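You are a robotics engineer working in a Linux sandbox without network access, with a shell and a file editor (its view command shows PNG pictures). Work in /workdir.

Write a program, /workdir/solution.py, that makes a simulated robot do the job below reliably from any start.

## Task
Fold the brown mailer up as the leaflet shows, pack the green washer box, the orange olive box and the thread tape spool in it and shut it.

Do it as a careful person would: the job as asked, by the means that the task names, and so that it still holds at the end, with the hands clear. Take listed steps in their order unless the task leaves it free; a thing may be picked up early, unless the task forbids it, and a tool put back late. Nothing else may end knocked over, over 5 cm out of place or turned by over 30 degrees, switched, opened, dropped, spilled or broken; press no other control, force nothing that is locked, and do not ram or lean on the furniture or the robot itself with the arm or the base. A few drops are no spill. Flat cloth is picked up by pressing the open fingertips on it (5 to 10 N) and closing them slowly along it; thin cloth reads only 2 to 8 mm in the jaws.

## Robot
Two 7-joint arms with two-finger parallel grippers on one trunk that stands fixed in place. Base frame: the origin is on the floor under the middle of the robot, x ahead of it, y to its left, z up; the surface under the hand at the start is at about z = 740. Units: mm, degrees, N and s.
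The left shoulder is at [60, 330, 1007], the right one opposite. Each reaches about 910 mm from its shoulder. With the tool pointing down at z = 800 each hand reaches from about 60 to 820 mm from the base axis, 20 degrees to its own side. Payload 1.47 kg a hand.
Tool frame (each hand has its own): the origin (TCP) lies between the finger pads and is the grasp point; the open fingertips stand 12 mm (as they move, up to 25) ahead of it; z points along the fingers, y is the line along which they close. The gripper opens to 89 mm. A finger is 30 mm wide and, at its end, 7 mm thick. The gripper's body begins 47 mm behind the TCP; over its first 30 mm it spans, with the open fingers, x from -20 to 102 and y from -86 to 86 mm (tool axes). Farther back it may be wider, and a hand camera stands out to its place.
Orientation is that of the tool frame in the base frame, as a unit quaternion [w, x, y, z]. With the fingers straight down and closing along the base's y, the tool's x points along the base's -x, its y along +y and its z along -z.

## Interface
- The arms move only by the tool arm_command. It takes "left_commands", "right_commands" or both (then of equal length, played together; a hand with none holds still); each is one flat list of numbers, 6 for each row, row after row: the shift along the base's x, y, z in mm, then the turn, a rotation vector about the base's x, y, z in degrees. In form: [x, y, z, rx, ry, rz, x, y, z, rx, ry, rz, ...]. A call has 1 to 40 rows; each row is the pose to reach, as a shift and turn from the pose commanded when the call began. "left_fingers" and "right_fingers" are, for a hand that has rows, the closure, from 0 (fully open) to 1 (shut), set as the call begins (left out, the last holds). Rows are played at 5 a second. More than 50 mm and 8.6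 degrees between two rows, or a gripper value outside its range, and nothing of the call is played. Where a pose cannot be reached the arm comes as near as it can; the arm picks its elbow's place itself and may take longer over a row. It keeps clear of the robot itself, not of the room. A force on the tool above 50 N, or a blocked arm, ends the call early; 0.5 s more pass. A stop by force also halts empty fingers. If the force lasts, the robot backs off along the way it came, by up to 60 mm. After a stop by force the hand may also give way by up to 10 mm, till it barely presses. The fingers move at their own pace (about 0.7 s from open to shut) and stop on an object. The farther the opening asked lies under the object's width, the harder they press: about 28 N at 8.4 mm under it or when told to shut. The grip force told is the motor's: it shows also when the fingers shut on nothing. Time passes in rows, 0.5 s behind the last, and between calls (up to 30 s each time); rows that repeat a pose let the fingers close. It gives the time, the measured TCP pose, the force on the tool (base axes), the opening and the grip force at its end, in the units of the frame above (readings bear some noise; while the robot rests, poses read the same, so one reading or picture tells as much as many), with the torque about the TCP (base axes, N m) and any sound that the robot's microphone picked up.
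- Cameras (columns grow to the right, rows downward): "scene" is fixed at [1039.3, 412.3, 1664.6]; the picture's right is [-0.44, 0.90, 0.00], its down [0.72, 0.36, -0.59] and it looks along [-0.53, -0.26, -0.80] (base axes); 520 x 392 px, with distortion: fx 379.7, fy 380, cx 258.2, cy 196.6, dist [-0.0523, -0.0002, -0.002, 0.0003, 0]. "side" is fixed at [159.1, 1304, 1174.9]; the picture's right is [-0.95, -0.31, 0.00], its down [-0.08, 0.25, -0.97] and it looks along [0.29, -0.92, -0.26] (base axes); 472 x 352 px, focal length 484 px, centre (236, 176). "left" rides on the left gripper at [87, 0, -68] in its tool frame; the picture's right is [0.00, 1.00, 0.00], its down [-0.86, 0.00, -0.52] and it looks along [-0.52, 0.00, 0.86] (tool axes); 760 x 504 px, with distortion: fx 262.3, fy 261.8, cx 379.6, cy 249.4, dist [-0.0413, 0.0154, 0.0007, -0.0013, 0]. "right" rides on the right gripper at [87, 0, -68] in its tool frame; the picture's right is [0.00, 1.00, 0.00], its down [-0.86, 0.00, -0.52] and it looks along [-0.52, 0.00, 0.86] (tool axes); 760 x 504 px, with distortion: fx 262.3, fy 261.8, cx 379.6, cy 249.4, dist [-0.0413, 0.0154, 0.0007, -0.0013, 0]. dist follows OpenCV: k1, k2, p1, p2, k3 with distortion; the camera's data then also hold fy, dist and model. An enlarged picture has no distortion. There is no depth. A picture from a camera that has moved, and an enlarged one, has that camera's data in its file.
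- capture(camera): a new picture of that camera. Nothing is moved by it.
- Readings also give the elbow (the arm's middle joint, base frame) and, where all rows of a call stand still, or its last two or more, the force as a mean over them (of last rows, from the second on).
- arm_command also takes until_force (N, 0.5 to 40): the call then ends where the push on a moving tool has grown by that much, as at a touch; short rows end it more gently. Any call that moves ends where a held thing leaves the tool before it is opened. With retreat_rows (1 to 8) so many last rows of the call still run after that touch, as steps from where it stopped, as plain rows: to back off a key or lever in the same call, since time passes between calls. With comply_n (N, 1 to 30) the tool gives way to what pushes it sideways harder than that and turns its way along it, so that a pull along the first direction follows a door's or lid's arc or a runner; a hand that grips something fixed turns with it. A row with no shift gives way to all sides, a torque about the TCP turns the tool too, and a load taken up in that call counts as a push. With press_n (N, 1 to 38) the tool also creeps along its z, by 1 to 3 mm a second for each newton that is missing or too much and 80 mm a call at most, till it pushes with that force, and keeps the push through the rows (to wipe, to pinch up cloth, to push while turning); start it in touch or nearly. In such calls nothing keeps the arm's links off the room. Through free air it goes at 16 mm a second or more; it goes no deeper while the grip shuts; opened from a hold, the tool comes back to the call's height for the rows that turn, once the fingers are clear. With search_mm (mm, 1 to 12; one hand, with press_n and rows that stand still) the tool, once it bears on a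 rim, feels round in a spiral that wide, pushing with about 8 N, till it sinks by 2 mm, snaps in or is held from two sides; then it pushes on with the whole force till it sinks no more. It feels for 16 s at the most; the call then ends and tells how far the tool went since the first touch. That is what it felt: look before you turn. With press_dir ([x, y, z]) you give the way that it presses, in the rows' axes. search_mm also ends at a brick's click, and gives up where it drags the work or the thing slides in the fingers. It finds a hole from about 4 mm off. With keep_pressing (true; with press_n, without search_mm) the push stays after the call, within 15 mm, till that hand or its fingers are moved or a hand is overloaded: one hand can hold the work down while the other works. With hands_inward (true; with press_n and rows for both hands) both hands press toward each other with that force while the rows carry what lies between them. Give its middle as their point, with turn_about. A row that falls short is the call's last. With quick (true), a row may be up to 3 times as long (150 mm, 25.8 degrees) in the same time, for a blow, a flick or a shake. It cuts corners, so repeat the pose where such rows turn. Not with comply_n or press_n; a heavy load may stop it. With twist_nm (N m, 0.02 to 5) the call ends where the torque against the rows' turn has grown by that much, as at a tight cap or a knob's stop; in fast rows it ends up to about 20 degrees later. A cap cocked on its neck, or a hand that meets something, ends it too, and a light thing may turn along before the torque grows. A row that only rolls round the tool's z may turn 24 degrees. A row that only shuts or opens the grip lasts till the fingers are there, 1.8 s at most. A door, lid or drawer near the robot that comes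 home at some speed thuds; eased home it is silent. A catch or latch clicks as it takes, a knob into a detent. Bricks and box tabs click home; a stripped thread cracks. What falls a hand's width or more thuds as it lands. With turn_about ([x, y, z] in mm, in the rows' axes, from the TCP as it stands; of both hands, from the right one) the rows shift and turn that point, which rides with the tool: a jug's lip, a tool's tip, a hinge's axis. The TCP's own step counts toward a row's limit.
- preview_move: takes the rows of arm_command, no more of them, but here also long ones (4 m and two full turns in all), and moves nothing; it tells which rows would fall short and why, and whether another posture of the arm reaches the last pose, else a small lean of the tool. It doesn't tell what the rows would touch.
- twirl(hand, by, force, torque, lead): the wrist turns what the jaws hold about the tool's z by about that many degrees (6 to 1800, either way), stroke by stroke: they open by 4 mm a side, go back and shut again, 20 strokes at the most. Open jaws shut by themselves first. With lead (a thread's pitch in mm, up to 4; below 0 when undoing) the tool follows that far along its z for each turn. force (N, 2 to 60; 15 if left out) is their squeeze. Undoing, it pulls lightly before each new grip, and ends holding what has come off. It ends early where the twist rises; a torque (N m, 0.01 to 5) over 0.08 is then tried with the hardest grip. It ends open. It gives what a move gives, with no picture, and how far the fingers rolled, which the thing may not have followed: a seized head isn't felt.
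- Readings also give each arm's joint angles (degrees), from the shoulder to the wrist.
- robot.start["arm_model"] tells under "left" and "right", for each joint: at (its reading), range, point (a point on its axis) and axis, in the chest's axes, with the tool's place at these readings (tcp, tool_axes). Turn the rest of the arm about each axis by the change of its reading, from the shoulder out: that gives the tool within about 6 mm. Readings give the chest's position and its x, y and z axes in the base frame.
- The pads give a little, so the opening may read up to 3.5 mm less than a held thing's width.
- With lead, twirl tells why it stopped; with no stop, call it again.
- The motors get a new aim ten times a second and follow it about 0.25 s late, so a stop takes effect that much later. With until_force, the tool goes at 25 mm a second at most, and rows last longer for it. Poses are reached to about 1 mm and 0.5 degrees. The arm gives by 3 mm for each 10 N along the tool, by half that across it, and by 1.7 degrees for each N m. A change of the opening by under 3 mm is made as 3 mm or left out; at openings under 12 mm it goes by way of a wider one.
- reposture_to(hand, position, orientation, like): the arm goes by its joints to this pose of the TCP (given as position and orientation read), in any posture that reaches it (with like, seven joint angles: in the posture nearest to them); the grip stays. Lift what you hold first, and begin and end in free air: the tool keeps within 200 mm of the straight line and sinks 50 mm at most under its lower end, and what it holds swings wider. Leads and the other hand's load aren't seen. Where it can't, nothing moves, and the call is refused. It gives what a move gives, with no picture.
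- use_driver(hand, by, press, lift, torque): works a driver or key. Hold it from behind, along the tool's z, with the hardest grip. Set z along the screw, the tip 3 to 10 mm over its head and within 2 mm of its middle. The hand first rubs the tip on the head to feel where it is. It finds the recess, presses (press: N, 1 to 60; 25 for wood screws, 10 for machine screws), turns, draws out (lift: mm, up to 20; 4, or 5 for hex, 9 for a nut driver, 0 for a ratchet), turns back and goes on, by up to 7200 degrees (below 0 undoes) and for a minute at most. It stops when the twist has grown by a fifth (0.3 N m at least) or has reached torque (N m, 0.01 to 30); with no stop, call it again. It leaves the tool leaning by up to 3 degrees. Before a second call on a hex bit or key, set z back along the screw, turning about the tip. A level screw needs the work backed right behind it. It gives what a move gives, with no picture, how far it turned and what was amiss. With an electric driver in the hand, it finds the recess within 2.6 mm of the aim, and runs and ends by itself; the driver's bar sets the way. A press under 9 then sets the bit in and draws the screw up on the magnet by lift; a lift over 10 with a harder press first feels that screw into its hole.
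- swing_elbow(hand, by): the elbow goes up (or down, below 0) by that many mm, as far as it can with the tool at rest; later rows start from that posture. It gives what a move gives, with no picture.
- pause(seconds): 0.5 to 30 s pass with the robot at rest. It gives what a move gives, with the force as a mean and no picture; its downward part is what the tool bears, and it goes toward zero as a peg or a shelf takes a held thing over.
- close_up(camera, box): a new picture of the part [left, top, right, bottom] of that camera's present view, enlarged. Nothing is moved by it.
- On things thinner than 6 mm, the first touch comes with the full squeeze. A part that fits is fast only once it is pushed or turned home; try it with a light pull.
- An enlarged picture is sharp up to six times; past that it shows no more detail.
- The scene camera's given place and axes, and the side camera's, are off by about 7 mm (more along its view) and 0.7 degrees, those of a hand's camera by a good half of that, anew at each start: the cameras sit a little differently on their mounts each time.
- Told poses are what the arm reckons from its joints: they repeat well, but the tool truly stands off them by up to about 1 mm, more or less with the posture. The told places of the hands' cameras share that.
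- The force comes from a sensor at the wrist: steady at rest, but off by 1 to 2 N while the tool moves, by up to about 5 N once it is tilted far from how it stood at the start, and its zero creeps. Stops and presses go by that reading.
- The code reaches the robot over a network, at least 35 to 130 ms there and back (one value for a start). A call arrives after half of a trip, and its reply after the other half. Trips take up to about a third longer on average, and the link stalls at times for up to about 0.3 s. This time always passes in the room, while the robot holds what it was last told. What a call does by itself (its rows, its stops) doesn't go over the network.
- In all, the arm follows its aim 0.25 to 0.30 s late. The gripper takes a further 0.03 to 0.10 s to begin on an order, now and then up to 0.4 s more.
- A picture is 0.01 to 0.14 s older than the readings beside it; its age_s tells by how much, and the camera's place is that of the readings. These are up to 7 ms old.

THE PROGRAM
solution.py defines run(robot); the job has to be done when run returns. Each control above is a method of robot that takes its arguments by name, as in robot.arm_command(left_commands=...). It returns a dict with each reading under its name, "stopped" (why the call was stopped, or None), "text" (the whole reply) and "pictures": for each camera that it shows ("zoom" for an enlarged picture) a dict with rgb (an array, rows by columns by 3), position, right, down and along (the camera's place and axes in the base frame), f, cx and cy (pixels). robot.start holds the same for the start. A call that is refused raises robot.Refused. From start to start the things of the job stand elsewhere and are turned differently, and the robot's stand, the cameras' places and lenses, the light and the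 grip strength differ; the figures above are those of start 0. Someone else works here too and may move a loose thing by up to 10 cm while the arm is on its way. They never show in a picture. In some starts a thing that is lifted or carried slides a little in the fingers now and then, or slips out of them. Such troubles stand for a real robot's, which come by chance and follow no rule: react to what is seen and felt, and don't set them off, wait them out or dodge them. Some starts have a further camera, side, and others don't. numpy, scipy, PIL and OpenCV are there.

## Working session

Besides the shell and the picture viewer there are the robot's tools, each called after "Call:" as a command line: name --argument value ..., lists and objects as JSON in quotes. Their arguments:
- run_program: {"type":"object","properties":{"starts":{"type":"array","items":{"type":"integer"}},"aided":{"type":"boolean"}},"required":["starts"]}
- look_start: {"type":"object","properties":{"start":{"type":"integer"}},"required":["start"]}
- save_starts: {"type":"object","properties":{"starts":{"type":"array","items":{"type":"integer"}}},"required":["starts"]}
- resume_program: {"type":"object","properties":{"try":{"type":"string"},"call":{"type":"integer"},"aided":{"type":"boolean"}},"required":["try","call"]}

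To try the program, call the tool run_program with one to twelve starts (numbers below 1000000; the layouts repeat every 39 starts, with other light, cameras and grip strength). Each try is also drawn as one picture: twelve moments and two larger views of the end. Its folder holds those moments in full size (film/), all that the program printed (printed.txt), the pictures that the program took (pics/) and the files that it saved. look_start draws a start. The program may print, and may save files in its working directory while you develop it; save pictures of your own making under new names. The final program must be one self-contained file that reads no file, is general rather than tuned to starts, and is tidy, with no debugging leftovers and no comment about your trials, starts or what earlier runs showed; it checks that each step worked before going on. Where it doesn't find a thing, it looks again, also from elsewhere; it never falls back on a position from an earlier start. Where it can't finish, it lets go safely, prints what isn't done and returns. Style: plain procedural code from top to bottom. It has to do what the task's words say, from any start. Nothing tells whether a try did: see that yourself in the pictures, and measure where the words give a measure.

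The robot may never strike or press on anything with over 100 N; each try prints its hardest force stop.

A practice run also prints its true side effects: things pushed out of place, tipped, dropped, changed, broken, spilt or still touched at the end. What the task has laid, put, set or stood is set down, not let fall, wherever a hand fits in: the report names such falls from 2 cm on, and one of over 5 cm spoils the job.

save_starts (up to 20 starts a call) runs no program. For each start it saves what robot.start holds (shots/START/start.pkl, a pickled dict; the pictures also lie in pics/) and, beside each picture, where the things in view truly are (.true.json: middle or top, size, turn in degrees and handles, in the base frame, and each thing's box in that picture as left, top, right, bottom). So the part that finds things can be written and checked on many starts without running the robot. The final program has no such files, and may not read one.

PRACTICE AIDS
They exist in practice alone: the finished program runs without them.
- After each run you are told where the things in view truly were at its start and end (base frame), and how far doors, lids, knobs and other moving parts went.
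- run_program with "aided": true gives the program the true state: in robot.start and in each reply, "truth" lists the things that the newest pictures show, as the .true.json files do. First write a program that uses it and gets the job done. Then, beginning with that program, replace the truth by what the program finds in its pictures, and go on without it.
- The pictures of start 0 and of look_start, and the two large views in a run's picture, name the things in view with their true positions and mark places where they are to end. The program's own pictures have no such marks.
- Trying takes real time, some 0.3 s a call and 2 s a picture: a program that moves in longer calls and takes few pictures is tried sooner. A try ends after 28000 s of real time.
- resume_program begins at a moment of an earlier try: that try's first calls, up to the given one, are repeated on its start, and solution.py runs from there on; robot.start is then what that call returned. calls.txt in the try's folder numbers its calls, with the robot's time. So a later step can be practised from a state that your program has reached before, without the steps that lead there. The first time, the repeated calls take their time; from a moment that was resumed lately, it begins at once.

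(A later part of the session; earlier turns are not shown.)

```bash
cd /workdir && cat see.py lay.py job.py head.py
```

```text
# ---------------------------------------------------------------- seeing

def ramp_up(values, low, high):
    return np.clip((values - low) / (high - low), 0, 1)


def project(view, points, mount=None):
    mount = state['mounts'][view['hand']] if mount is None else mount
    camera = view['pose'] @ pose(mount[:3], rot(mount[3:]))
    local = (np.asarray(points, float) - camera[:3, 3]) @ camera[:3, :3]
    return local[..., :2] / np.maximum(local[..., 2:], 10) * view['focal'] + view['centre']


def sample(field, pixels):
    pixels = np.asarray(pixels, np.float32)
    return cv2.remap(field, pixels[..., 0], pixels[..., 1], cv2.INTER_LINEAR, borderValue=(np.nan,) * 4)


def from_above(view, field, z=TABLE):
    """A field of the picture laid onto the table's grid."""
    return sample(field, project(view, np.dstack([GRID, np.full(GRID.shape[:2], z)])))


def at_place(grid, place):
    return grid[tuple(np.clip(np.int32((place[:2] - GRID[0, 0]) / CELL), 0, np.array(grid.shape) - 1))]


def view_of(hand, picture):
    """A picture without distortion, with its colours told against the table's."""
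    focal, centre = np.array([picture['f'], picture.get('fy', picture['f'])]), np.array([picture['cx'], picture['cy']])
    lens = np.array([[focal[0], 0, centre[0]], [0, focal[1], centre[1]], [0, 0, 1]])
    rgb = cv2.undistort(picture['rgb'], lens, picture.get('dist', np.zeros(5)))
    rgb = cv2.GaussianBlur(rgb.astype(np.float32), (0, 0), 0.7) + 4
    red, green, blue = np.log(rgb).transpose(2, 0, 1)
    hue = np.dstack([red - blue, 2 * green - red - blue, green])
    view = {'hand': hand, 'focal': focal, 'centre': centre,
            'pose': pose(picture['position'], np.column_stack([picture[k] for k in ('right', 'down', 'along')]))}
    if hand not in state['casts']:
        hues = from_above(view, hue)[(np.abs(GRID - [600, 0]) < [170, 400]).all(2)]
        hues = hues[hues[:, 2] > np.nanmedian(hues[:, 2]) - 0.4]
        state['casts'][hand] = np.median(hues[np.abs(hues[:, 0] - np.percentile(hues[:, 0], 25)) < 0.1], 0)
    warm, verdant, light = cv2.split(np.float32(hue - state['casts'][hand]))
    orange = ramp_up(warm - 3 * verdant, 0.35, 0.6) * ramp_up(warm, 0.3, 0.5)
    card = ramp_up(warm, 0.22, 0.38) * (1 - orange)
    hidden = ramp_up(-light, 0.7, 1.0) * (1 - ramp_up(np.hypot(warm, verdant), 0.25, 0.4))
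    around = cv2.medianBlur(np.uint8(np.clip(rgb[::4, ::4, 1], 0, 255)), 31)
    bare = np.float32((np.abs(warm) < 0.15) & (np.abs(verdant) < 0.12) & (light > -0.7))
    view.update({'warm': warm, 'light': light, 'bare': bare, 'card': card, 'hidden': hidden,
                 'brown': rgb[..., 0] - rgb[..., 2] * np.float32(np.exp(state['casts'][hand][0])),
                 'bright': ramp_up(green - np.log(cv2.resize(around, green.shape[::-1]) + np.float32(1)), 0.03, 0.15),
                 'orange olive box': orange,
                 'green washer box': ramp_up(verdant - np.maximum(warm, 0), 0.15, 0.4),
                 'thread tape spool': ramp_up(-warm, 0.12, 0.3) * ramp_up(-verdant, -0.1, 0)})
    return view


def look(*hands):
    return [view_of(h, seen(state['robot'].capture(camera=h))['pictures'][h]) for h in hands]


def covered(shape, bodies):
    """The part of a picture that these convex bodies, given by their corners' pixels, cover."""
    mask = np.zeros(shape, np.float32)
    for corners in bodies:
        cv2.fillConvexPoly(mask, cv2.convexHull(np.int32(corners * 16)), 1, shift=4)
    return mask


def climb(score, values, steps, rounds):
    """The values near these with the best score, found in ever smaller steps."""
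    values, best = np.array(values, float), score(values)
    for scale in 0.5 ** np.arange(rounds):
        better = True
        while better:
            better = False
            for step in np.vstack([np.diag(steps), -np.diag(steps)]) * scale:
                value = score(values + step)
                if value > best:
                    values, best, better = values + step, value, True
    return best, values


def panels_at(values, free):
    """Every panel's pose, for the mailer's place followed by the angles of the free creases."""
    angles, poses = dict(fold, **dict(zip(free, values[3:]))), {'base': lying(*values[:3])}
    for name, (parent, out, at) in CREASES.items():
        poses[name] = poses[parent] @ turn_about(out * at, np.array([out[1], -out[0], 0]) * angles[name])
    return poses


def slabs(poses):
    return [apply(poses[name], [(x, y, z) for x, y in outline for z in (-CARD / 2, CARD / 2)]) for name, outline in OUTLINES.items()]


def rough_fit(views, guesses, free=()):
    fields = [cv2.resize(2 * v['card'] - 1 + v['hidden'], None, fx=1 / 3, fy=1 / 3, interpolation=cv2.INTER_AREA) for v in views]

    def score(values):
        bodies = slabs(panels_at(values, free))
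        corners, cuts = np.vstack(bodies), np.cumsum([len(b) for b in bodies])[:-1]
        return sum((field * covered(field.shape, np.split((project(view, corners) - 1) / 3, cuts))).sum()
                   for view, field in zip(views, fields))

    steps = np.array([16, 16, 8] + [12] * len(free))
    tries = [climb(score, guess, steps * 2, 2) for guess in guesses]
    return climb(score, max(tries, key=lambda t: t[0])[1], steps / 2, 3)[1]


def outline_matches(view, poses, reach):
    """Points on the model's outline, each with its normal in the picture and the card's edge found along it, if any."""
    mask = covered(view['card'].shape, [project(view, body) for body in slabs(poses)])
    offsets = np.arange(-reach - 3, reach + 3.1, 0.5)
    matches = {}
    for name, outline in OUTLINES.items():
        corners = np.c_[outline, np.zeros(len(outline))]
        sides = [(a + (b - a) * t, unit(b - a)) for a, b in zip(corners, np.roll(corners, -1, 0))
                 for t in (np.arange(np.linalg.norm(b - a) // 6) + 0.5) / (np.linalg.norm(b - a) // 6)]
        points, tangents = np.array(sides).transpose(1, 0, 2)
        pixels, ahead, middle, upper = (project(view, apply(poses[name], p))
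                                        for p in (points, points + tangents, corners.mean(0), points + Z))
        normals = (ahead - pixels)[:, ::-1] * [1, -1]
        normals *= np.sign(((pixels - middle) * normals).sum(1, keepdims=True)) / (np.linalg.norm(normals, axis=1, keepdims=True) + 1e-9)
        points[:, 2] = np.sign(((upper - pixels) * normals).sum(1)) * CARD / 2
        pixels = project(view, apply(poses[name], points))
        lines = pixels[:, None] + offsets[:, None] * normals[:, None]
        card, brown = sample(view['card'], lines), sample(view['brown'], lines)
        open_to_view = (sample(mask, lines)[:, offsets > 2].max(1) == 0) & (sample(view['hidden'], lines).mean(1) < 0.2)
        steps = np.nan_to_num(card[:, :-8] - card[:, 8:]) * ramp_up(brown[:, :-8] - brown[:, 8:], 0, 200) ** 0.3
        found = np.full(len(points), np.nan)
        for i, k in enumerate(np.clip(steps.argmax(1) + 4, 6, len(offsets) - 7)):
            if card[i, k - 6] > 0.6 and card[i, k + 6] < 0.4 and brown[i, k - 6] > brown[i, k + 6]:
                found[i] = offsets[k - 6] - 0.25 + ramp_up(brown[i, k - 6:k + 7], brown[i, k + 6], brown[i, k - 6]).sum() / 2
        matches[name] = tuple(a[open_to_view] for a in (points, normals, (pixels * normals).sum(1) + found))
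    return matches


def misses(view, poses, matches, mount=None):
    """How many pixels the model's outline lies outside the edges that were found."""
    points = np.vstack([apply(poses[name], m[0]) for name, m in matches.items()])
    normals, edges = (np.concatenate([m[k] for m in matches.values()]) for k in (1, 2))
    return (project(view, points, mount) * normals).sum(1) - edges


def fine_fit(views, values, free=()):
    """The values that lay the model's outline on the card's edges, and the share of it that meets them."""
    for reach in (8, 4, 3):
        matches = [outline_matches(v, panels_at(values, free), reach) for v in views]

        def errors(trial):
            poses = panels_at(trial, free)
            return np.concatenate([misses(v, poses, m) for v, m in zip(views, matches)])

        values = least_squares(lambda t: np.r_[np.nan_to_num(errors(t)), (t - values) * 0.1], values, loss='soft_l1', max_nfev=8).x
    return values, (np.abs(errors(values)) < 2).sum() / max(len(errors(values)), 60)


def blank_guesses(views):
    card = np.nan_to_num(np.fmax.reduce([from_above(v, v['card']) for v in views]))
    middle = GRID.reshape(-1, 2)[cv2.GaussianBlur(card, (0, 0), 80 / CELL).argmax()]
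    return [(*(middle - rot(Z * yaw)[:2, 1] * 50), yaw) for yaw in range(-180, 180, 45)]


def calibrate():
    """Finds how the hands' cameras sit on their mounts from all pairs of views of the flat blank, and where it lay last."""
    pairs, places = zip(*state['pairs'])
    values = np.r_[state['mounts']['left'], state['mounts']['right'], np.ravel(places)]
    for reach in (10, 6, 3, 3):
        matches = [[outline_matches(v, panels_at(p, ()), reach) for v in views] for views, p in zip(pairs, places)]

        def errors(trial):
            mounts, parts = dict(zip(HANDS, trial[:12].reshape(2, 6))), [trial[:12] / ([3] * 3 + [0.3] * 3 + [3] * 3 + [0.3] * 3)]
            for views, found, place in zip(pairs, matches, trial[12:].reshape(-1, 3)):
                poses = panels_at(place, ())
                parts += [misses(v, poses, m, mounts[v['hand']]) for v, m in zip(views, found)]
            return np.nan_to_num(np.concatenate(parts))

        values = least_squares(errors, values, loss='soft_l1', max_nfev=8).x
        state['mounts'], places = dict(zip(HANDS, values[:12].reshape(2, 6))), values[12:].reshape(-1, 3)
    pairs = [[{k: v[k] for k in ('hand', 'pose', 'focal', 'centre', 'card', 'brown', 'hidden')} for v in views] for views in pairs]
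    state.update(pairs=list(zip(pairs, places)), mailer=lying(*places[-1]))


def find_edge(views):
    """The x of the table's near edge."""
    steps = []
    for view in views:
        rows = np.arange(220, 520.0)
        points = np.dstack([*np.meshgrid(rows, np.arange(-330, 500, 6.0), indexing='ij'), np.full((len(rows), 139), TABLE)])
        pixels = project(view, points)
        warm, light = (cv2.blur(sample(view[k], pixels), (3, 1)) for k in ('warm', 'light'))
        step = np.abs(light[6:] - light[:-6]) + 2 * (warm[:-6] - warm[6:])
        beyond = np.roll(sample(view['bare'], pixels), -12, 0)[3:-3] > 0.5
        steps.append(np.where(beyond & (warm[:-6] < 0.35), np.clip(step, -0.5, 0.5), 0))
    strength = np.nansum(np.hstack(steps), 1)
    return rows[3:-3][np.convolve(strength, np.ones(3), 'same').argmax()]


def map_table(views):
    """Notes where the table is, as far as the work reaches back, and where it is bare."""
    bare, card = (np.nan_to_num(np.fmax.reduce([from_above(v, v[k]) for v in views])) > 0.5 for k in ('bare', 'card'))
    near = np.abs(GRID[..., 0] - state['edge'] - 235) < 235
    parts = cv2.connectedComponents(cv2.morphologyEx(np.uint8((bare | card) & near), cv2.MORPH_OPEN, np.ones((5, 5))))[1]
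    largest = np.argwhere(parts == np.bincount(parts[parts > 0]).argmax())
    state['table'] = cv2.erode(covered(bare.shape, [largest[:, ::-1]]), np.ones((9, 15)))
    state['bare'] = bare * state['table']


def thing_score(name, view, place, floor):
    """How well a thing fits there: its sides show its colour, its top that colour or a glare, and it lies free."""
    length, width = THINGS[name]
    turns = np.arange(0, 360, 20)
    shape = np.c_[cos(turns), sin(turns)] if length == width else np.array([[1, 1], [1, -1], [-1, 1], [-1, -1]])
    top, foot, middle, wide = (project(view, apply(lying(*place, floor + z), np.c_[shape * [length, width] * size, shape[:, 0] * 0]))
                               for z, size in ((THING_HEIGHT, 0.5), (0, 0.5), (THING_HEIGHT, 0.22), (THING_HEIGHT / 2, 0.85)))
    low, high = np.clip([wide.min(0) - 8, wide.max(0) + 8], 0, view['card'].shape[::-1]).astype(int)
    if (high - low < 4).any() or not at_place(state['table'], place):
        return -1.0
    tint, bright, hidden, light = (view[k][low[1]:high[1], low[0]:high[0]] for k in (name, 'bright', 'hidden', 'light'))
    hole, face, body, zone = (covered(tint.shape, [np.vstack(parts) - low]) for parts in ([middle], [top], [top, foot], [top, foot, wide]))
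    gain = (body - face) * (3 * tint - 1 + hidden * (1 - tint)) - (zone - body) * tint
    if length == width:
        white = (light * (face - hole)).sum() / ((face - hole).sum() + 1)
        gain += (face - hole) * (0.6 * bright - tint - 2 * ramp_up(white - light, 0.1, 0.4)) + 3 * hole * (ramp_up(white - light, 0.05, 0.4) - 0.3)
    else:
        gain += face * (np.maximum(tint, 0.6 * bright) - 0.15)
    return gain.sum() / max(cv2.contourArea(cv2.convexHull(np.float32(np.vstack([top, foot])))), 100)


def find_thing(name, views, floor=TABLE):
    """A thing's place (x, y, yaw) on the table or on the mailer's floor, or None."""
    best = 0.0, None
    for view in views:
        tint = np.nan_to_num(from_above(view, view[name], floor + THING_HEIGHT / 2))
        blobs = cv2.GaussianBlur(tint, (0, 0), 14 / CELL) - 2 * cv2.GaussianBlur(tint, (0, 0), 45 / CELL)
        if THINGS[name][0] == THINGS[name][1]:
            light = from_above(view, view['light'], floor + THING_HEIGHT)
            rings = cv2.erode(light, RING) - cv2.GaussianBlur(light, (0, 0), 5 / CELL)
            blobs = np.fmax(blobs, rings)
        blobs *= state['table']
        peaks = np.argwhere((blobs == cv2.dilate(blobs, np.ones((25, 25)))) & (blobs > 0.003))

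        def score(place):
            return thing_score(name, view, place, floor)

        for peak in sorted(map(tuple, peaks), key=lambda p: -blobs[p])[:4]:
            guesses = [(*(GRID[peak] + [dx, dy]), yaw) for dx in (-20, 0, 20) for dy in (-20, 0, 20) for yaw in range(0, 180, 30)]
            tries = [climb(score, guess, [8, 8, 16], 4) for guess in sorted(guesses, key=score)[-3:]]
            tries.append(climb(score, max(tries, key=lambda t: t[0])[1] + [0, 0, 90], [8, 8, 16], 4))
            best = max([best] + tries, key=lambda t: t[0])
    state['best'] = best[0]
    return best[1] if best[0] > (0.42 if THINGS[name][0] == THINGS[name][1] else 0.2) else None


# ---------------------------------------------------------------- looking over the table

def overview_pose(hand, x):
    """The pose in which the hand's camera looks straight down from high up."""
    return tool([x, -SIGN[hand] * 180, 1030], [sin(31), 0, -cos(31)], X)


def overview():
    swing_both({h: overview_pose(h, state['edge'] + 130) for h in HANDS}, 80)
    return look(*HANDS)


def survey():
    """Finds the table's edge, the blank and the things, and with them how the cameras sit."""
    pairs = [[view_of(h, state['reply']['pictures'][h]) for h in HANDS]]
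    for hand in sorted(HANDS, key=lambda h: -apart(overview_pose(h, 500), aim[OTHER[h]])[0]):
        swing_to(hand, overview_pose(hand, 500), 80)
        pairs.append(look(*HANDS))
    state['pairs'] = [(views, rough_fit(views, blank_guesses(views))) for views in pairs]
    calibrate()
    state['edge'] = find_edge(pairs[-1])
    views = pairs[0] + pairs[-1]
    map_table(views)
    for name in THINGS:
        things[name] = find_thing(name, views)
    check('survey')
    if not find_mailer(pairs[-1]) and not find_mailer(overview()):
        raise Failed('the flat mailer was not found')


def find_mailer(views, free=()):
    """Updates the mailer's place and the free creases' angles from these views; returns whether it was found."""
    known = np.r_[place_of(state['mailer']), [fold[name] for name in free]]
    values, match = fine_fit(views, rough_fit(views, [known], free), free)
    if match < 0.75:
        guesses = [known + np.r_[dx, dy, turn, np.zeros(len(free))]
                   for dx in (-70, 0, 70) for dy in (-70, 0, 70) for turn in (-30, 0, 30)]
        values, match = max((values, match), fine_fit(views, rough_fit(views, guesses, free), free), key=lambda t: t[1])
    if match > 0.55:
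        state['mailer'] = lying(*values[:3])
        fold.update(zip(free, values[3:]))
    match = check('mailer', match, free)
    return match > 0.55


def viewpoint(hand, turn=0.0):
    """A pose from which the hand's camera sees the whole mailer from the side, or that many degrees toward its front."""
    s = SIGN[hand]
    return state['mailer'] @ turn_about(Z, -s * turn * Z) @ tool([s * 200, -15, 240], [-s * sin(10), 0, -cos(10)], s * X)


def look_at_mailer(hand, *free):
    for turn in (0, 20, -15):
        if apart(aim[hand], viewpoint(hand, turn)).max() > 12:
            swing_to(hand, viewpoint(hand, turn), 80)
        if find_mailer(look(hand), free):
            return
    raise Failed('the mailer was not found')


# ---------------------------------------------------------------- handling the things

def grasp_pose(name, hand, packing):
    """The best pose to take a thing in, or None; for packing, it is by its ends and leans as in the mailer."""
    x, y, yaw = things[name]
    length, width = THINGS[name]
    outward = unit([x, y, 1007] - SHOULDERS[hand])
    if length == width:
        yaw = heading(outward)
    options = []
    for turn in [t for t in (0, 90, 180, 270) if not packing or SPANS[name] == (length if t % 180 else width)]:
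        camera = rot(Z * (yaw + turn))[:, 0]
        for lean in [-LEANS[name][0]] if packing else np.sign(camera @ outward) * np.array([0, 15, 30]):
            T = tool([x, y, TABLE + 4.5 + 12 * sin(abs(lean))], sin(lean) * camera - cos(lean) * Z, camera, tips(width))
            if joints_for(hand, pose(25 * outward) @ T)[1] > 10 and abs(twist(hand, T)) < 150:
                options.append((6 * abs(lean) + abs(twist(hand, T) - 70 * packing) + 50 * (turn % 180 > 0 and length != width), T))
    return min(options, key=lambda option: option[0])[1] if options else None


def hand_for(name):
    return 'left' if things[name][1] > state['mailer'][1, 3] * 0.3 else 'right'


def rise(hand):
    """Lifts the hand to a height that clears the mailer, and returns that height."""
    safe = TABLE + (130 if fold['front wall'] < 10 else 270)
    if aim[hand][2, 3] < safe - 35:
        go({hand: within_reach(hand, shifted(aim[hand], z=safe - aim[hand][2, 3]))}, mm=48)
    return safe


def look_for(name):
    """Makes sure that a thing's place is known, looking from several places if need be."""
    for x, y in ((130, 0), (190, 130), (40, 170), (210, -40)):
        if things[name] is None:
            for hand in HANDS:
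                rise(hand)
            swing_both({h: pose(-SIGN[h] * y * Y) @ overview_pose(h, state['edge'] + x) for h in HANDS}, 80)
            things[name] = find_thing(name, look(*HANDS))
            check(name)
    if things[name] is None:
        raise Failed(f'the {name} was not found')


def pick_up(name, packing):
    """Takes a thing off the table; returns the hand that holds it, or None."""
    look_for(name)
    hand = hand_for(name)
    for attempt in range(4):
        grasp = grasp_pose(name, hand, packing)
        if grasp is None:
            return None
        hover = shifted(grasp, z=110)
        near = apart(hover, aim[hand]).max()
        if attempt and near < 25:
            break
        if near > 45:
            swing_to(hand, within_reach(hand, shifted(hover, z=max(0, rise(hand) - hover[2, 3]))))
        go({hand: hover}, mm=48, jaws={hand: 86}, rest=2)
        things[name] = find_thing(name, look(hand))
        check(name)
        if things[name] is None:
            return None
    else:
        return None
    across = THINGS[name][int(abs(rot(Z * things[name][2])[:, 1] @ grasp[:3, 1]) > 0.7)]
    go({hand: shifted(grasp, z=22)}, jaws={hand: across + 24})
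    if not move({hand: grasp}, mm=5, until_force=8):
        set_jaws(hand, 0)
    show('grasped', hand)
    if abs(opening(hand) - across + 1) < 5 and not move({hand: shifted(aim[hand], z=35)}, mm=15, holding=True):
        return hand
    set_jaws(hand, across + 24)
    go({hand: hover})
    return None


def set_down(hand, T, play, x=0.0, y=0.0):
    """Lowers what the hand holds, shifts it and opens the jaws by that play; returns whether it was still held."""
    if move({hand: shifted(T, z=24)}, mm=25, holding=True, rest=1) or opening(hand) < 30:
        return False
    if move({hand: shifted(T, z=1)}, mm=3, until_force=6, holding=True):
        move({hand: shifted(T, z=1)}, mm=2, until_force=6, holding=True)
    move({hand: shifted(aim[hand], x, y)}, mm=3, until_force=6, holding=True, rest=1)
    show('set down', hand)
    held = opening(hand) > 30
    set_jaws(hand, opening(hand) + play)
    return held


def work_spot(y=0.0, turn=0.0):
    """Where the mailer is folded; the farther off that has to be, the more it is shifted and turned toward a hand."""
    x = max(state['edge'] + 56, 415)
    far = np.interp(x, [415, 490], [0, 1])
    return lying(x, y * far, turn * far - 90)


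def stroke_to(target, share):
    """The blank's pose that share of the way to the target; while it is far turned, it keeps near enough to be reached all round."""
    start, end = state['mailer'] @ pose(PIVOT), target @ pose(PIVOT)
    end[0, 3] -= max(0, end[0, 3] - 530) * ramp_up(apart(start, end)[1] * (1 - share), 35, 70)
    return pose(between(start, end, min(1, 3 * share))[:3, 3], between(start, end, share)[:3, :3]) @ pose(-PIVOT)


def room_around(target, but=None):
    """How far each place of the table is from where the blank and the hands will pass, and from the other things."""
    bodies = [apply(stroke_to(target, t), np.c_[outline, np.zeros(len(outline))])
              for t in np.linspace(0, 1, 40) for outline in [*OUTLINES.values(), [(165, 94), (165, -94), (-165, 94), (-165, -94)]]]
    bodies += [apply(T, [(s * x, y, 0) for x, y in zone for s in (-1, 1)]) for T in (target, work_spot())
               for zone in ([(330, -70), (330, 0)], [(235, -60), (235, 180), (150, 250)])]
    bodies += [place + np.array([[45, 45, 0], [45, -45, 0], [-45, 45, 0], [-45, -45, 0]])
               for name, place in things.items() if but and name != but and place is not None]
    taken = covered(GRID.shape[:2], [(body[:, :2] - GRID[0, 0])[:, ::-1] / CELL for body in bodies])
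    return cv2.distanceTransform(np.uint8(taken == 0), cv2.DIST_L2, 5) * CELL


def is_in_the_way(name, target):
    return at_place(room_around(target), things[name]) < 45 or grasp_pose(name, hand_for(name), True) is None


def put_aside(name, target):
    """Moves a thing to a bare place of the table that is out of the way and within easy reach."""
    hand = pick_up(name, packing=False)
    if hand:
        bare = cv2.morphologyEx(np.uint8(state['bare']), cv2.MORPH_CLOSE, np.ones((2, 2)))
        room = np.minimum(room_around(target, name) - 12, cv2.distanceTransform(bare, cv2.DIST_L2, 5) * CELL)
        room[(np.abs(np.linalg.norm(GRID - SHOULDERS[hand][:2], axis=2) - 490) > 140) | (GRID[..., 1] * SIGN[hand] > 0)] = 0
        room[np.abs(GRID[..., 0] - state['edge'] - 230) > 170] = 0
        spot = GRID.reshape(-1, 2)[(20 * np.minimum(room, 52) - np.linalg.norm(GRID - things[name][:2], axis=2)).argmax()]
        above = pose([*(spot - things[name][:2]), 0]) @ aim[hand]
        if not move({hand: above}, mm=30, holding=True) and set_down(hand, shifted(above, z=-35), 20):
            things[name][:2] = spot
        go({hand: shifted(aim[hand], z=100)}, mm=48, rest=1)
        things[name] = find_thing(name, look(hand))
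        check(name)


def clear_the_way(target):
    for name in sorted(THINGS, key=lambda n: 0 if things[n] is None else -abs(things[n][1])):
        for attempt in range(5):
            look_for(name)
            if not is_in_the_way(name, target):
                break
            put_aside(name, target)
        else:
            raise Failed(f'the {name} could not be put aside')


# ---------------------------------------------------------------- laying the blank at the table's edge

def slide_blank(target):
    """Steers the blank toward the target, caught between fingertips that stand in two opposite corners of its outline."""
    path = [stroke_to(target, share) for share in np.linspace(0, 1, 31)]

    def peg(hand, mailer, way, gap=2.0, height=0.0):
        x, y, facing = way * [SIGN[hand], SIGN[hand], 1]
        return mailer @ tool([x * (148.5 + gap), y * (73 + gap), height - CARD / 2 - 0.8], -Z, facing * Y, tips(0))

    def strain(mailer, way):
        poses = {h: peg(h, mailer, way) for h in HANDS}
        return max(2 - (poses['left'][1, 3] - poses['right'][1, 3]) / 130, *(max(
            abs(np.linalg.norm((T[:3, 3] - SHOULDERS[h])[:2]) - 470) / 245, abs(twist(h, T)) / 155,
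            (apply(T, 120 * X)[0] - state['edge']) / 470) for h, T in poses.items()))

    ways = [np.array([x, y, facing]) for x in (1, -1) for y in (1, -1) for facing in (1, -1)]
    strains = np.maximum.accumulate([[strain(mailer, way) for mailer in path] for way in ways], axis=1)
    best = np.argmax((strains < 1).sum(1) - np.minimum(strains[:, -1], 1) / 2 - strains[:, 0] / 4)
    way, path = ways[best], path[:max(2, (strains[best] < 1).sum())]
    swing_both({h: peg(h, path[0], way, 7, 90) for h in HANDS}, 0)
    go({h: peg(h, path[0], way, 7, 12) for h in HANDS}, mm=25)
    if not move({h: peg(h, path[0], way, 7) for h in HANDS}, mm=4, until_force=7, rest=1):
        show('pegs')
        move({h: [peg(h, mailer, way) for mailer in path] for h in HANDS}, mm=8, deg=2.5, rest=2)
        show('steered')
        state['mailer'] = path[-1]
        go({h: peg(h, path[-1], way, 4, 12) for h in HANDS}, mm=6)
    go({h: shifted(aim[h], z=120) for h in HANDS}, mm=48)
    check('meant')


def lies_still():
    """Looks at the blank from both sides, which also tells the cameras' mounts better; returns whether it lies where it did."""
    before = state['mailer']
    swing_both({h: viewpoint(h) for h in HANDS}, 80)
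    views = look(*HANDS)
    if not find_mailer(views):
        return False
    state['pairs'].append((views, place_of(state['mailer'])))
    calibrate()
    check('calibrated')
    return (apart(before, state['mailer']) < [8, 3]).all()


def lay_blank():
    """Brings the blank square to the robot, with its front wall over the table's edge."""
    target = lying(state['edge'] + 90, 15, -90)
    clear_the_way(target)
    for attempt in range(12):
        for hand in HANDS:
            rise(hand)
        if not find_mailer(overview()):
            raise Failed('the flat mailer was not found')
        x, y, yaw = place_of(np.linalg.inv(target) @ state['mailer'])
        if abs(x) > 25 or abs(y) > 8 or abs(yaw) > 4:
            slide_blank(target)
        elif lies_still():
            return
    raise Failed("the mailer could not be laid at the table's edge")


# ---------------------------------------------------------------- the job

def let_all_go():
    """Sets down whatever the hands hold, opens them and draws them back."""
    for hand in HANDS:
        if state['reply'][hand + '_finger_force'] > 5 and opening(hand) > 1:
            move({hand: pose(-120 * Z) @ aim[hand]}, mm=4, until_force=4)
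        move({hand: aim[hand]}, jaws={hand: opening(hand) + 20}, rest=3)
    for hand in HANDS:
        move({hand: aim[hand] @ pose(-100 * Z)}, mm=5, until_force=15)


def run(robot):
    begin(robot)
    to_do = ['folding the mailer up'] + [f'packing the {name}' for name in THINGS] + ['shutting the mailer']
    try:
        survey()
        fold_tray()
        to_do.pop(0)
        for name in THINGS:
            pack(name)
            to_do.pop(0)
        crease_flaps()
        shut_mailer()
        print('The mailer is folded, packed and shut.')
    except (Failed, robot.Refused) as trouble:
        print(f"Stopped: {trouble}. Not done: {', '.join(to_do)}.")
        let_all_go()
"""Folds the brown mailer, packs the three things in it and shuts it.

The flat blank is steered to the table's edge, where a finger gets under it. Its walls, ears and side
walls are folded in the leaflet's order, the things are set in, and the wings, tuck flap and lid close it.
All places come from the hands' cameras, by fitting a model of the blank and its creases to their pictures.
"""
```

```bash
cd /workdir && cat dbg.py e9.py e10.py last.sh mk.sh build.py odd.py
```

```text
# ================= debugging helpers (not for the final program)
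import pickle
from PIL import Image
SHEET=[]
np.set_printoptions(suppress=True,linewidth=200)
def note(r):
    extra=[l for l in r['text'].split('\n') if not l.startswith(('time','left_','right_','chest','stops so far')) and 'joints allow' not in l and 'changed by as much' not in l and l.strip()]
    if extra: print('   !!',[e[:150] for e in extra])
def show(tag,hands=HANDS,q=False):
    r=state['reply'];Mi=np.linalg.inv(state['mailer']);s=f"{tag} t={r['time']}"
    for h in ([hands] if isinstance(hands,str) else hands):
        T=where(h);tip=apply(Mi@T,[0,0,tips(opening(h))])
        s+=f" | {h[0]} tip {np.round(tip,1)} err {np.round(Mi[:3,:3]@(T[:3,3]-aim[h][:3,3]),1)} {np.linalg.norm(rotvec(T[:3,:3]@aim[h][:3,:3].T)):.1f}d F {np.round(Mi[:3,:3]@force(h),1)} op {opening(h)}"
        if q: s+=f" q {np.round(r[h+'_joint angles']).astype(int)}"
    print(s)
def dproject(c,P):
    P=np.asarray(P,float)-c['position'];d=P@c['along'];x=P@c['right']/d;y=P@c['down']/d
    return np.stack([c['cx']+c['f']*x,c['cy']+c.get('fy',c['f'])*y],-1)
def shortname(n): return ''.join(w[0].upper() if w in('left','right') else w[:2] for w in n.split())
def truths(rs,take=False):
    T={}
    for r in rs:
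        for t in r.get('truth',[]): T[t['name']]=t
    A={n[13:]:t['now'] for n,t in T.items() if 'now' in t}
    m=T.get('brown mailer')
    print('   ANG',' '.join(f"{shortname(n)}={a:.0f}" for n,a in sorted(A.items()) if abs(a)>=1.5),(m['centre'],m['yaw'],m['tilt']) if m else None)
    if take:
        fold.update(A)
        if m: state['mailer']=truepose(T)
    state['T']=T
    return A
def truepose(T):
    from scipy.optimize import least_squares
    m=T['brown mailer']
    def res(p):
        M=frame(*p);e=list(np.array(m['centre'][:2])-p[:2])+[(p[2]-m['yaw'])*2]
        for n,t in T.items():
            if 'pivot' in t and CREASES[n[13:]][0]=='base':
                _,o,d=CREASES[n[13:]];e+=list(apply(M,o*d)[:2]-t['pivot'][:2])
        return e
    return frame(*least_squares(res,[*m['centre'][:2],m['yaw']]).x)
def add(im,tag):
    im=cv2.resize(np.ascontiguousarray(im),(440,330),interpolation=cv2.INTER_AREA);cv2.putText(im,tag,(4,16),0,.55,(255,255,0),1);SHEET.append(im)
    L=SHEET;c=min(4,len(L));L=L+[L[0]*0]*(-len(L)%c)
    Image.fromarray(np.vstack([np.hstack(L[i:i+c]) for i in range(0,len(L),c)])).save('sheet.png')
def snap(tag='',at=(0,0,50),size=200,cams=('scene',),take=False):
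    rs=[]
    for cam in cams:
        if cam not in state['cams']: continue
        if cam in HANDS:
            r=state['robot'].capture(camera=cam);rs.append(r);add(r['pictures'][cam]['rgb'],tag);continue
        c=state['cams'][cam];P=apply(state['mailer'],at);u,v=dproject(c,P);w=size*c['f']/((P-c['position'])@c['along'])
        H,W=c['rgb'].shape[:2]
        r=state['robot'].close_up(camera=cam,box=[float(max(0,u-w)),float(max(0,v-w*.75)),float(min(W,u+w)),float(min(H,v+w*.75))]);rs.append(r)
        add(r['pictures']['zoom']['rgb'],tag)
    print(tag,end='');return truths(rs,take)
LAST={}
def seen(r):
    if state.get('lastt')!=state['reply']['time']: LAST.clear()
    state['lastt']=state['reply']['time']
    for t in r.get('truth',[]): LAST[t['name']]=t
    state.setdefault('shots',[]).append((state['reply']['time'],r['pictures'],r.get('truth'),dict(fold),place_of(state['mailer']) if 'mailer' in state else None,{h:np.array(m) for h,m in state['mounts'].items()},dict(state['casts'])))
    return r
def w180(a,p=360): return (a+p/2)%p-p/2
def check(tag,match=None,free=()):
    out=f"@ {tag} t={state['reply']['time']}"
    if match is not None: out+=f' match {match:.2f}'
    if tag in('survey','mailer','meant','calibrated'):
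        p=place_of(state['mailer']);out+=f' {np.round(p,1)}'
        if tag!='meant' and 'brown mailer' in LAST:
            e=p-place_of(truepose(LAST));e[2]=w180(e[2]);out+=f' ERR {np.round(e,1)}'
        out+=''.join(f" {shortname(n)}={fold[n]:.0f}"+(f"/{LAST['brown mailer '+n]['now']:.0f}" if 'brown mailer '+n in LAST else '') for n in free)
        if tag=='mailer' and 'brown mailer' in LAST and state.get('override',False):
            ea=[abs(fold[n]-LAST['brown mailer '+n]['now']) for n in free if 'brown mailer '+n in LAST]
            if match<=.55 or np.abs(e).max()>4 or max(ea+[0])>6:
                out+=' OVERRIDE';match=1;state['mailer']=lying(*place_of(truepose(LAST)))
                fold.update({n:LAST['brown mailer '+n]['now'] for n in free if 'brown mailer '+n in LAST})
    if tag in('survey','calibrated'): out+=f" edge {state['edge']} mounts {[np.round(m,1).tolist() for m in state['mounts'].values()]}"
    for n in THINGS:
        if tag in(n,'survey'):
            p=things[n];out+=f" | {n[0]} {None if p is None else np.round(p).astype(int)}"
            out+=f" s{state.get('best',0):.2f}"*(tag==n)
            if p is None and n in LAST: out+=f" TRUE {LAST[n]['centre']}"
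            if p is not None and n in LAST: out+=f" ERR {np.round(p[:2]-LAST[n]['centre'][:2],1)} {w180(p[2]-LAST[n]['yaw'],180)*(n[0]!='t'):.0f}"
    print(out);return match
def frame(x,y,yaw): return pose([x,y,741.3],rot([0,0,yaw]))
def setup(robot,start,xyyaw):
    begin(robot);state['cams']=pickle.load(open(f'/workdir/shots/{start}/start.pkl','rb'))['pictures'];state['mailer']=frame(*xyyaw)
import copy,os
KEEP=('clicks','mailer','edge','mounts','casts')
class Proxy:
    def __init__(s,r): s.r=r;s.n=0;s.log={};s.start=r.start;s.Refused=r.Refused
    def __getattr__(s,k):
        f=getattr(s.r,k)
        def g(**kw):
            s.log[s.n]=copy.deepcopy(({k:state[k] for k in KEEP if k in state},things,aim,fold))
            r=f(**kw);s.n+=1;return r
        return g
def mark(tag): print(f"#{tag} call={state['robot'].n} t={state['reply']['time']}")
def resume(robot,*cands):
    """cands: (try name, call); picks the one whose time fits."""
    begin(robot);t=robot.start.get('time')
    for name,call in cands:
        d='/workdir/runs/'+name;L=dict((int(l.split()[0]),float(l.split()[1])) for l in open(d+'/calls.txt') if l[0].isdigit())
        if call in L and abs(L[call]-t)<.25: break
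    else: raise Exception(f'no candidate at {t}')
    robot.n=call;start=int(name.split('start')[1].split('_')[0])
    if os.path.exists(d+'/states.pkl'):
        log,extra=pickle.load(open(d+'/states.pkl','rb'));robot.log.update({k:v for k,v in log.items() if k<call})
        st,th,ai,fo=log[call];state.update(extra);state.update(st);things.update(th);aim.update(ai);fold.update(fo)
    else:
        sh=[x for x in pickle.load(open(d+'/shots.pkl','rb')) if x[0]<=t+.3][-1]
        fold.update(sh[3]);state.update(mailer=lying(*sh[4]),mounts=sh[5],casts=sh[6])
        lines=open(d+'/printed.txt').read().split('\n')
        state['edge']=float([l for l in lines if l.startswith('@ survey')][0].split('edge ')[1].split()[0])
        l=[l for l in lines if l.startswith('@ mailer') and float(l.split('t=')[1].split()[0])<=t+.3][-1]
        state['mailer']=lying(*map(float,l.split('[')[1].split(']')[0].split()))
        state['table']=np.float32((GRID[...,0]>state['edge']+20)&(GRID[...,0]<state['edge']+450)&(np.abs(GRID[...,1])<600));state['bare']=state['table']
        things.update({n:None for n in THINGS})
        state['cams']=pickle.load(open(f'/workdir/shots/{start}/start.pkl','rb'))['pictures']
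    print('resumed',name,call,np.round(place_of(state['mailer']),1))
    return name,call
def run(robot):
    import traceback
    robot=Proxy(robot)
    try: exp(robot)
    except (Failed,robot.Refused) as e:
        print('FAILED',e);show('end',q=True);snap('failed',cams=('side','scene'))
    except Exception: print(traceback.format_exc())
    robot.log[robot.n]=copy.deepcopy(({k:state[k] for k in KEEP if k in state},things,aim,fold))
    pickle.dump((robot.log,{k:state[k] for k in ('table','bare','cams') if k in state}),open('states.pkl','wb'))
    pickle.dump(state.get('shots'),open('shots.pkl','wb'))
    print('\n'*3000)
def exp(robot):
    begin(robot);state['cams']=robot.start['pictures']
    survey()
    fold_tray()
    for name in THINGS: mark(name);pack(name)
    mark('close')
    crease_flaps()
    shut_mailer()
    print('DONE')
def exp(robot):
    name,call=resume(robot,('039_start16',314),('039_start12',300))
    if call==300: crease_flaps()
    shut_mailer()
    print('DONE')
#!/bin/bash
# last.sh [run number] : prints the logs of that run
n=${1:-$(ls /workdir/runs | tail -1 | cut -d_ -f1)}
for d in /workdir/runs/${n}_start${2:-*}; do echo "== $d"; grep -v '^$' $d/printed.txt | grep -v "^ *!! .'stops so far[^']*'.$" | sed 's/ [LR]\(baea\|frea\|ouwa\|inwa\|wato\)=\(89\|90\|91\)\b//g' | ( [ -n "$Q" ] && cat || sed 's/ q \[[^]]*\]//g' ) | sed 's/  */ /g; s/\[ /[/g; s/ \]/]/g' | grep -E "${G:-.}" | cut -c1-${W:-230}; [ -f $d/sheet.png ] && cp $d/sheet.png /workdir/v/sheet.png; done; true
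#!/bin/bash
cat "$@" > /workdir/solution.py; python3 -m py_compile /workdir/solution.py
# writes the final solution.py from the parts, without the debugging lines
import re,py_compile
text=''.join(open(f).read() for f in ('head.py','core.py','see.py','lay.py','fold.py','job.py'))
text=''.join(l for l in text.splitlines(True) if not re.match(r"\s*(show\(|snap\(|note\(|mark\(|check\(|match = check\(|state\['best'\])",l))
text=text.replace("seen(state['robot'].capture(camera=h))","state['robot'].capture(camera=h)")
open('solution.py','w').write(text);py_compile.compile('solution.py',doraise=True)
assert not re.search(r'\b(show|snap|note|mark|check|seen)\(',text)
print(text.count('\n'),'lines')
# odd.py RUN : the unusual events of each try
import sys,re,glob,numpy as np
for d in sorted(glob.glob(f'runs/{sys.argv[1]}_start*'),key=lambda d:int(d.split('start')[1])):
    L=[re.sub(' +',' ',l.rstrip()) for l in open(d+'/printed.txt') if l.strip()];out=[];last={};phase='lay';m=None;n={}
    for i,l in enumerate(L):
        if l[0]=='#': phase=l[1:].split()[0];n['#'+phase]=n.get('#'+phase,0)+1
        k=l.split()[0]
        if k in('grasped','pegs','grip','dragged','hem','rim','REFUSED'): n[phase+':'+k]=n.get(phase+':'+k,0)+1
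        if 'thud' in l or 'crack' in l or k in('FAILED','Traceback','REFUSED'): out.append(f'{phase}: {l[:110]}')
        if '!!' in l and 'left the tool' in l and phase in('lay','green','orange','thread'): out.append(f'{phase}: slip? next: {L[i+1][:70] if i+1<len(L) else ""}')
        if '!!' in l and 'left the tool' not in l and 'click' not in l and 'thud' not in l: out.append(f'{phase}: {l[:140]}')
        if k=='set': last={}
        for t,p in re.findall(r'\| ([got]) (None|\[[^\]]*\])',l) if l[0]=='@' and 'calibrated' not in l else []:
            if p=='None': out.append(f'{phase}: {l[:90]}');continue
            p=np.array(p[1:-1].split(),float)
            if t in last and np.linalg.norm(p[:2]-last[t])>12: out.append(f'{phase}: {t} jumped {last[t]}->{p[:2]}')
            last[t]=p[:2]
        if l.startswith('@ mailer'):
            q=float(re.search(r'match (\S+)',l)[1]);e=re.search(r'ERR \[([^\]]*)\]',l)
            if q<.75 or e and np.abs(np.array(e[1].split(),float)).max()>4: out.append(f'{phase}: {l[:110]}')
    usual={'green:grasped':1,'orange:grasped':1,'thread:grasped':1,'raise:grip':6,'raise:dragged':2,'close:grip':1,'tuck:grip':2,'tuck:hem':1,'wing2:hem':1,'shut:rim':1}
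    print('==',d[5:],L[-1][:60] if L[-1][0] in 'DFTS' else '..'+phase,{k:v for k,v in n.items() if v!=usual.get(k,1 if k[0]=='#' else 0)})
    for o in out: print('    ',o)
```

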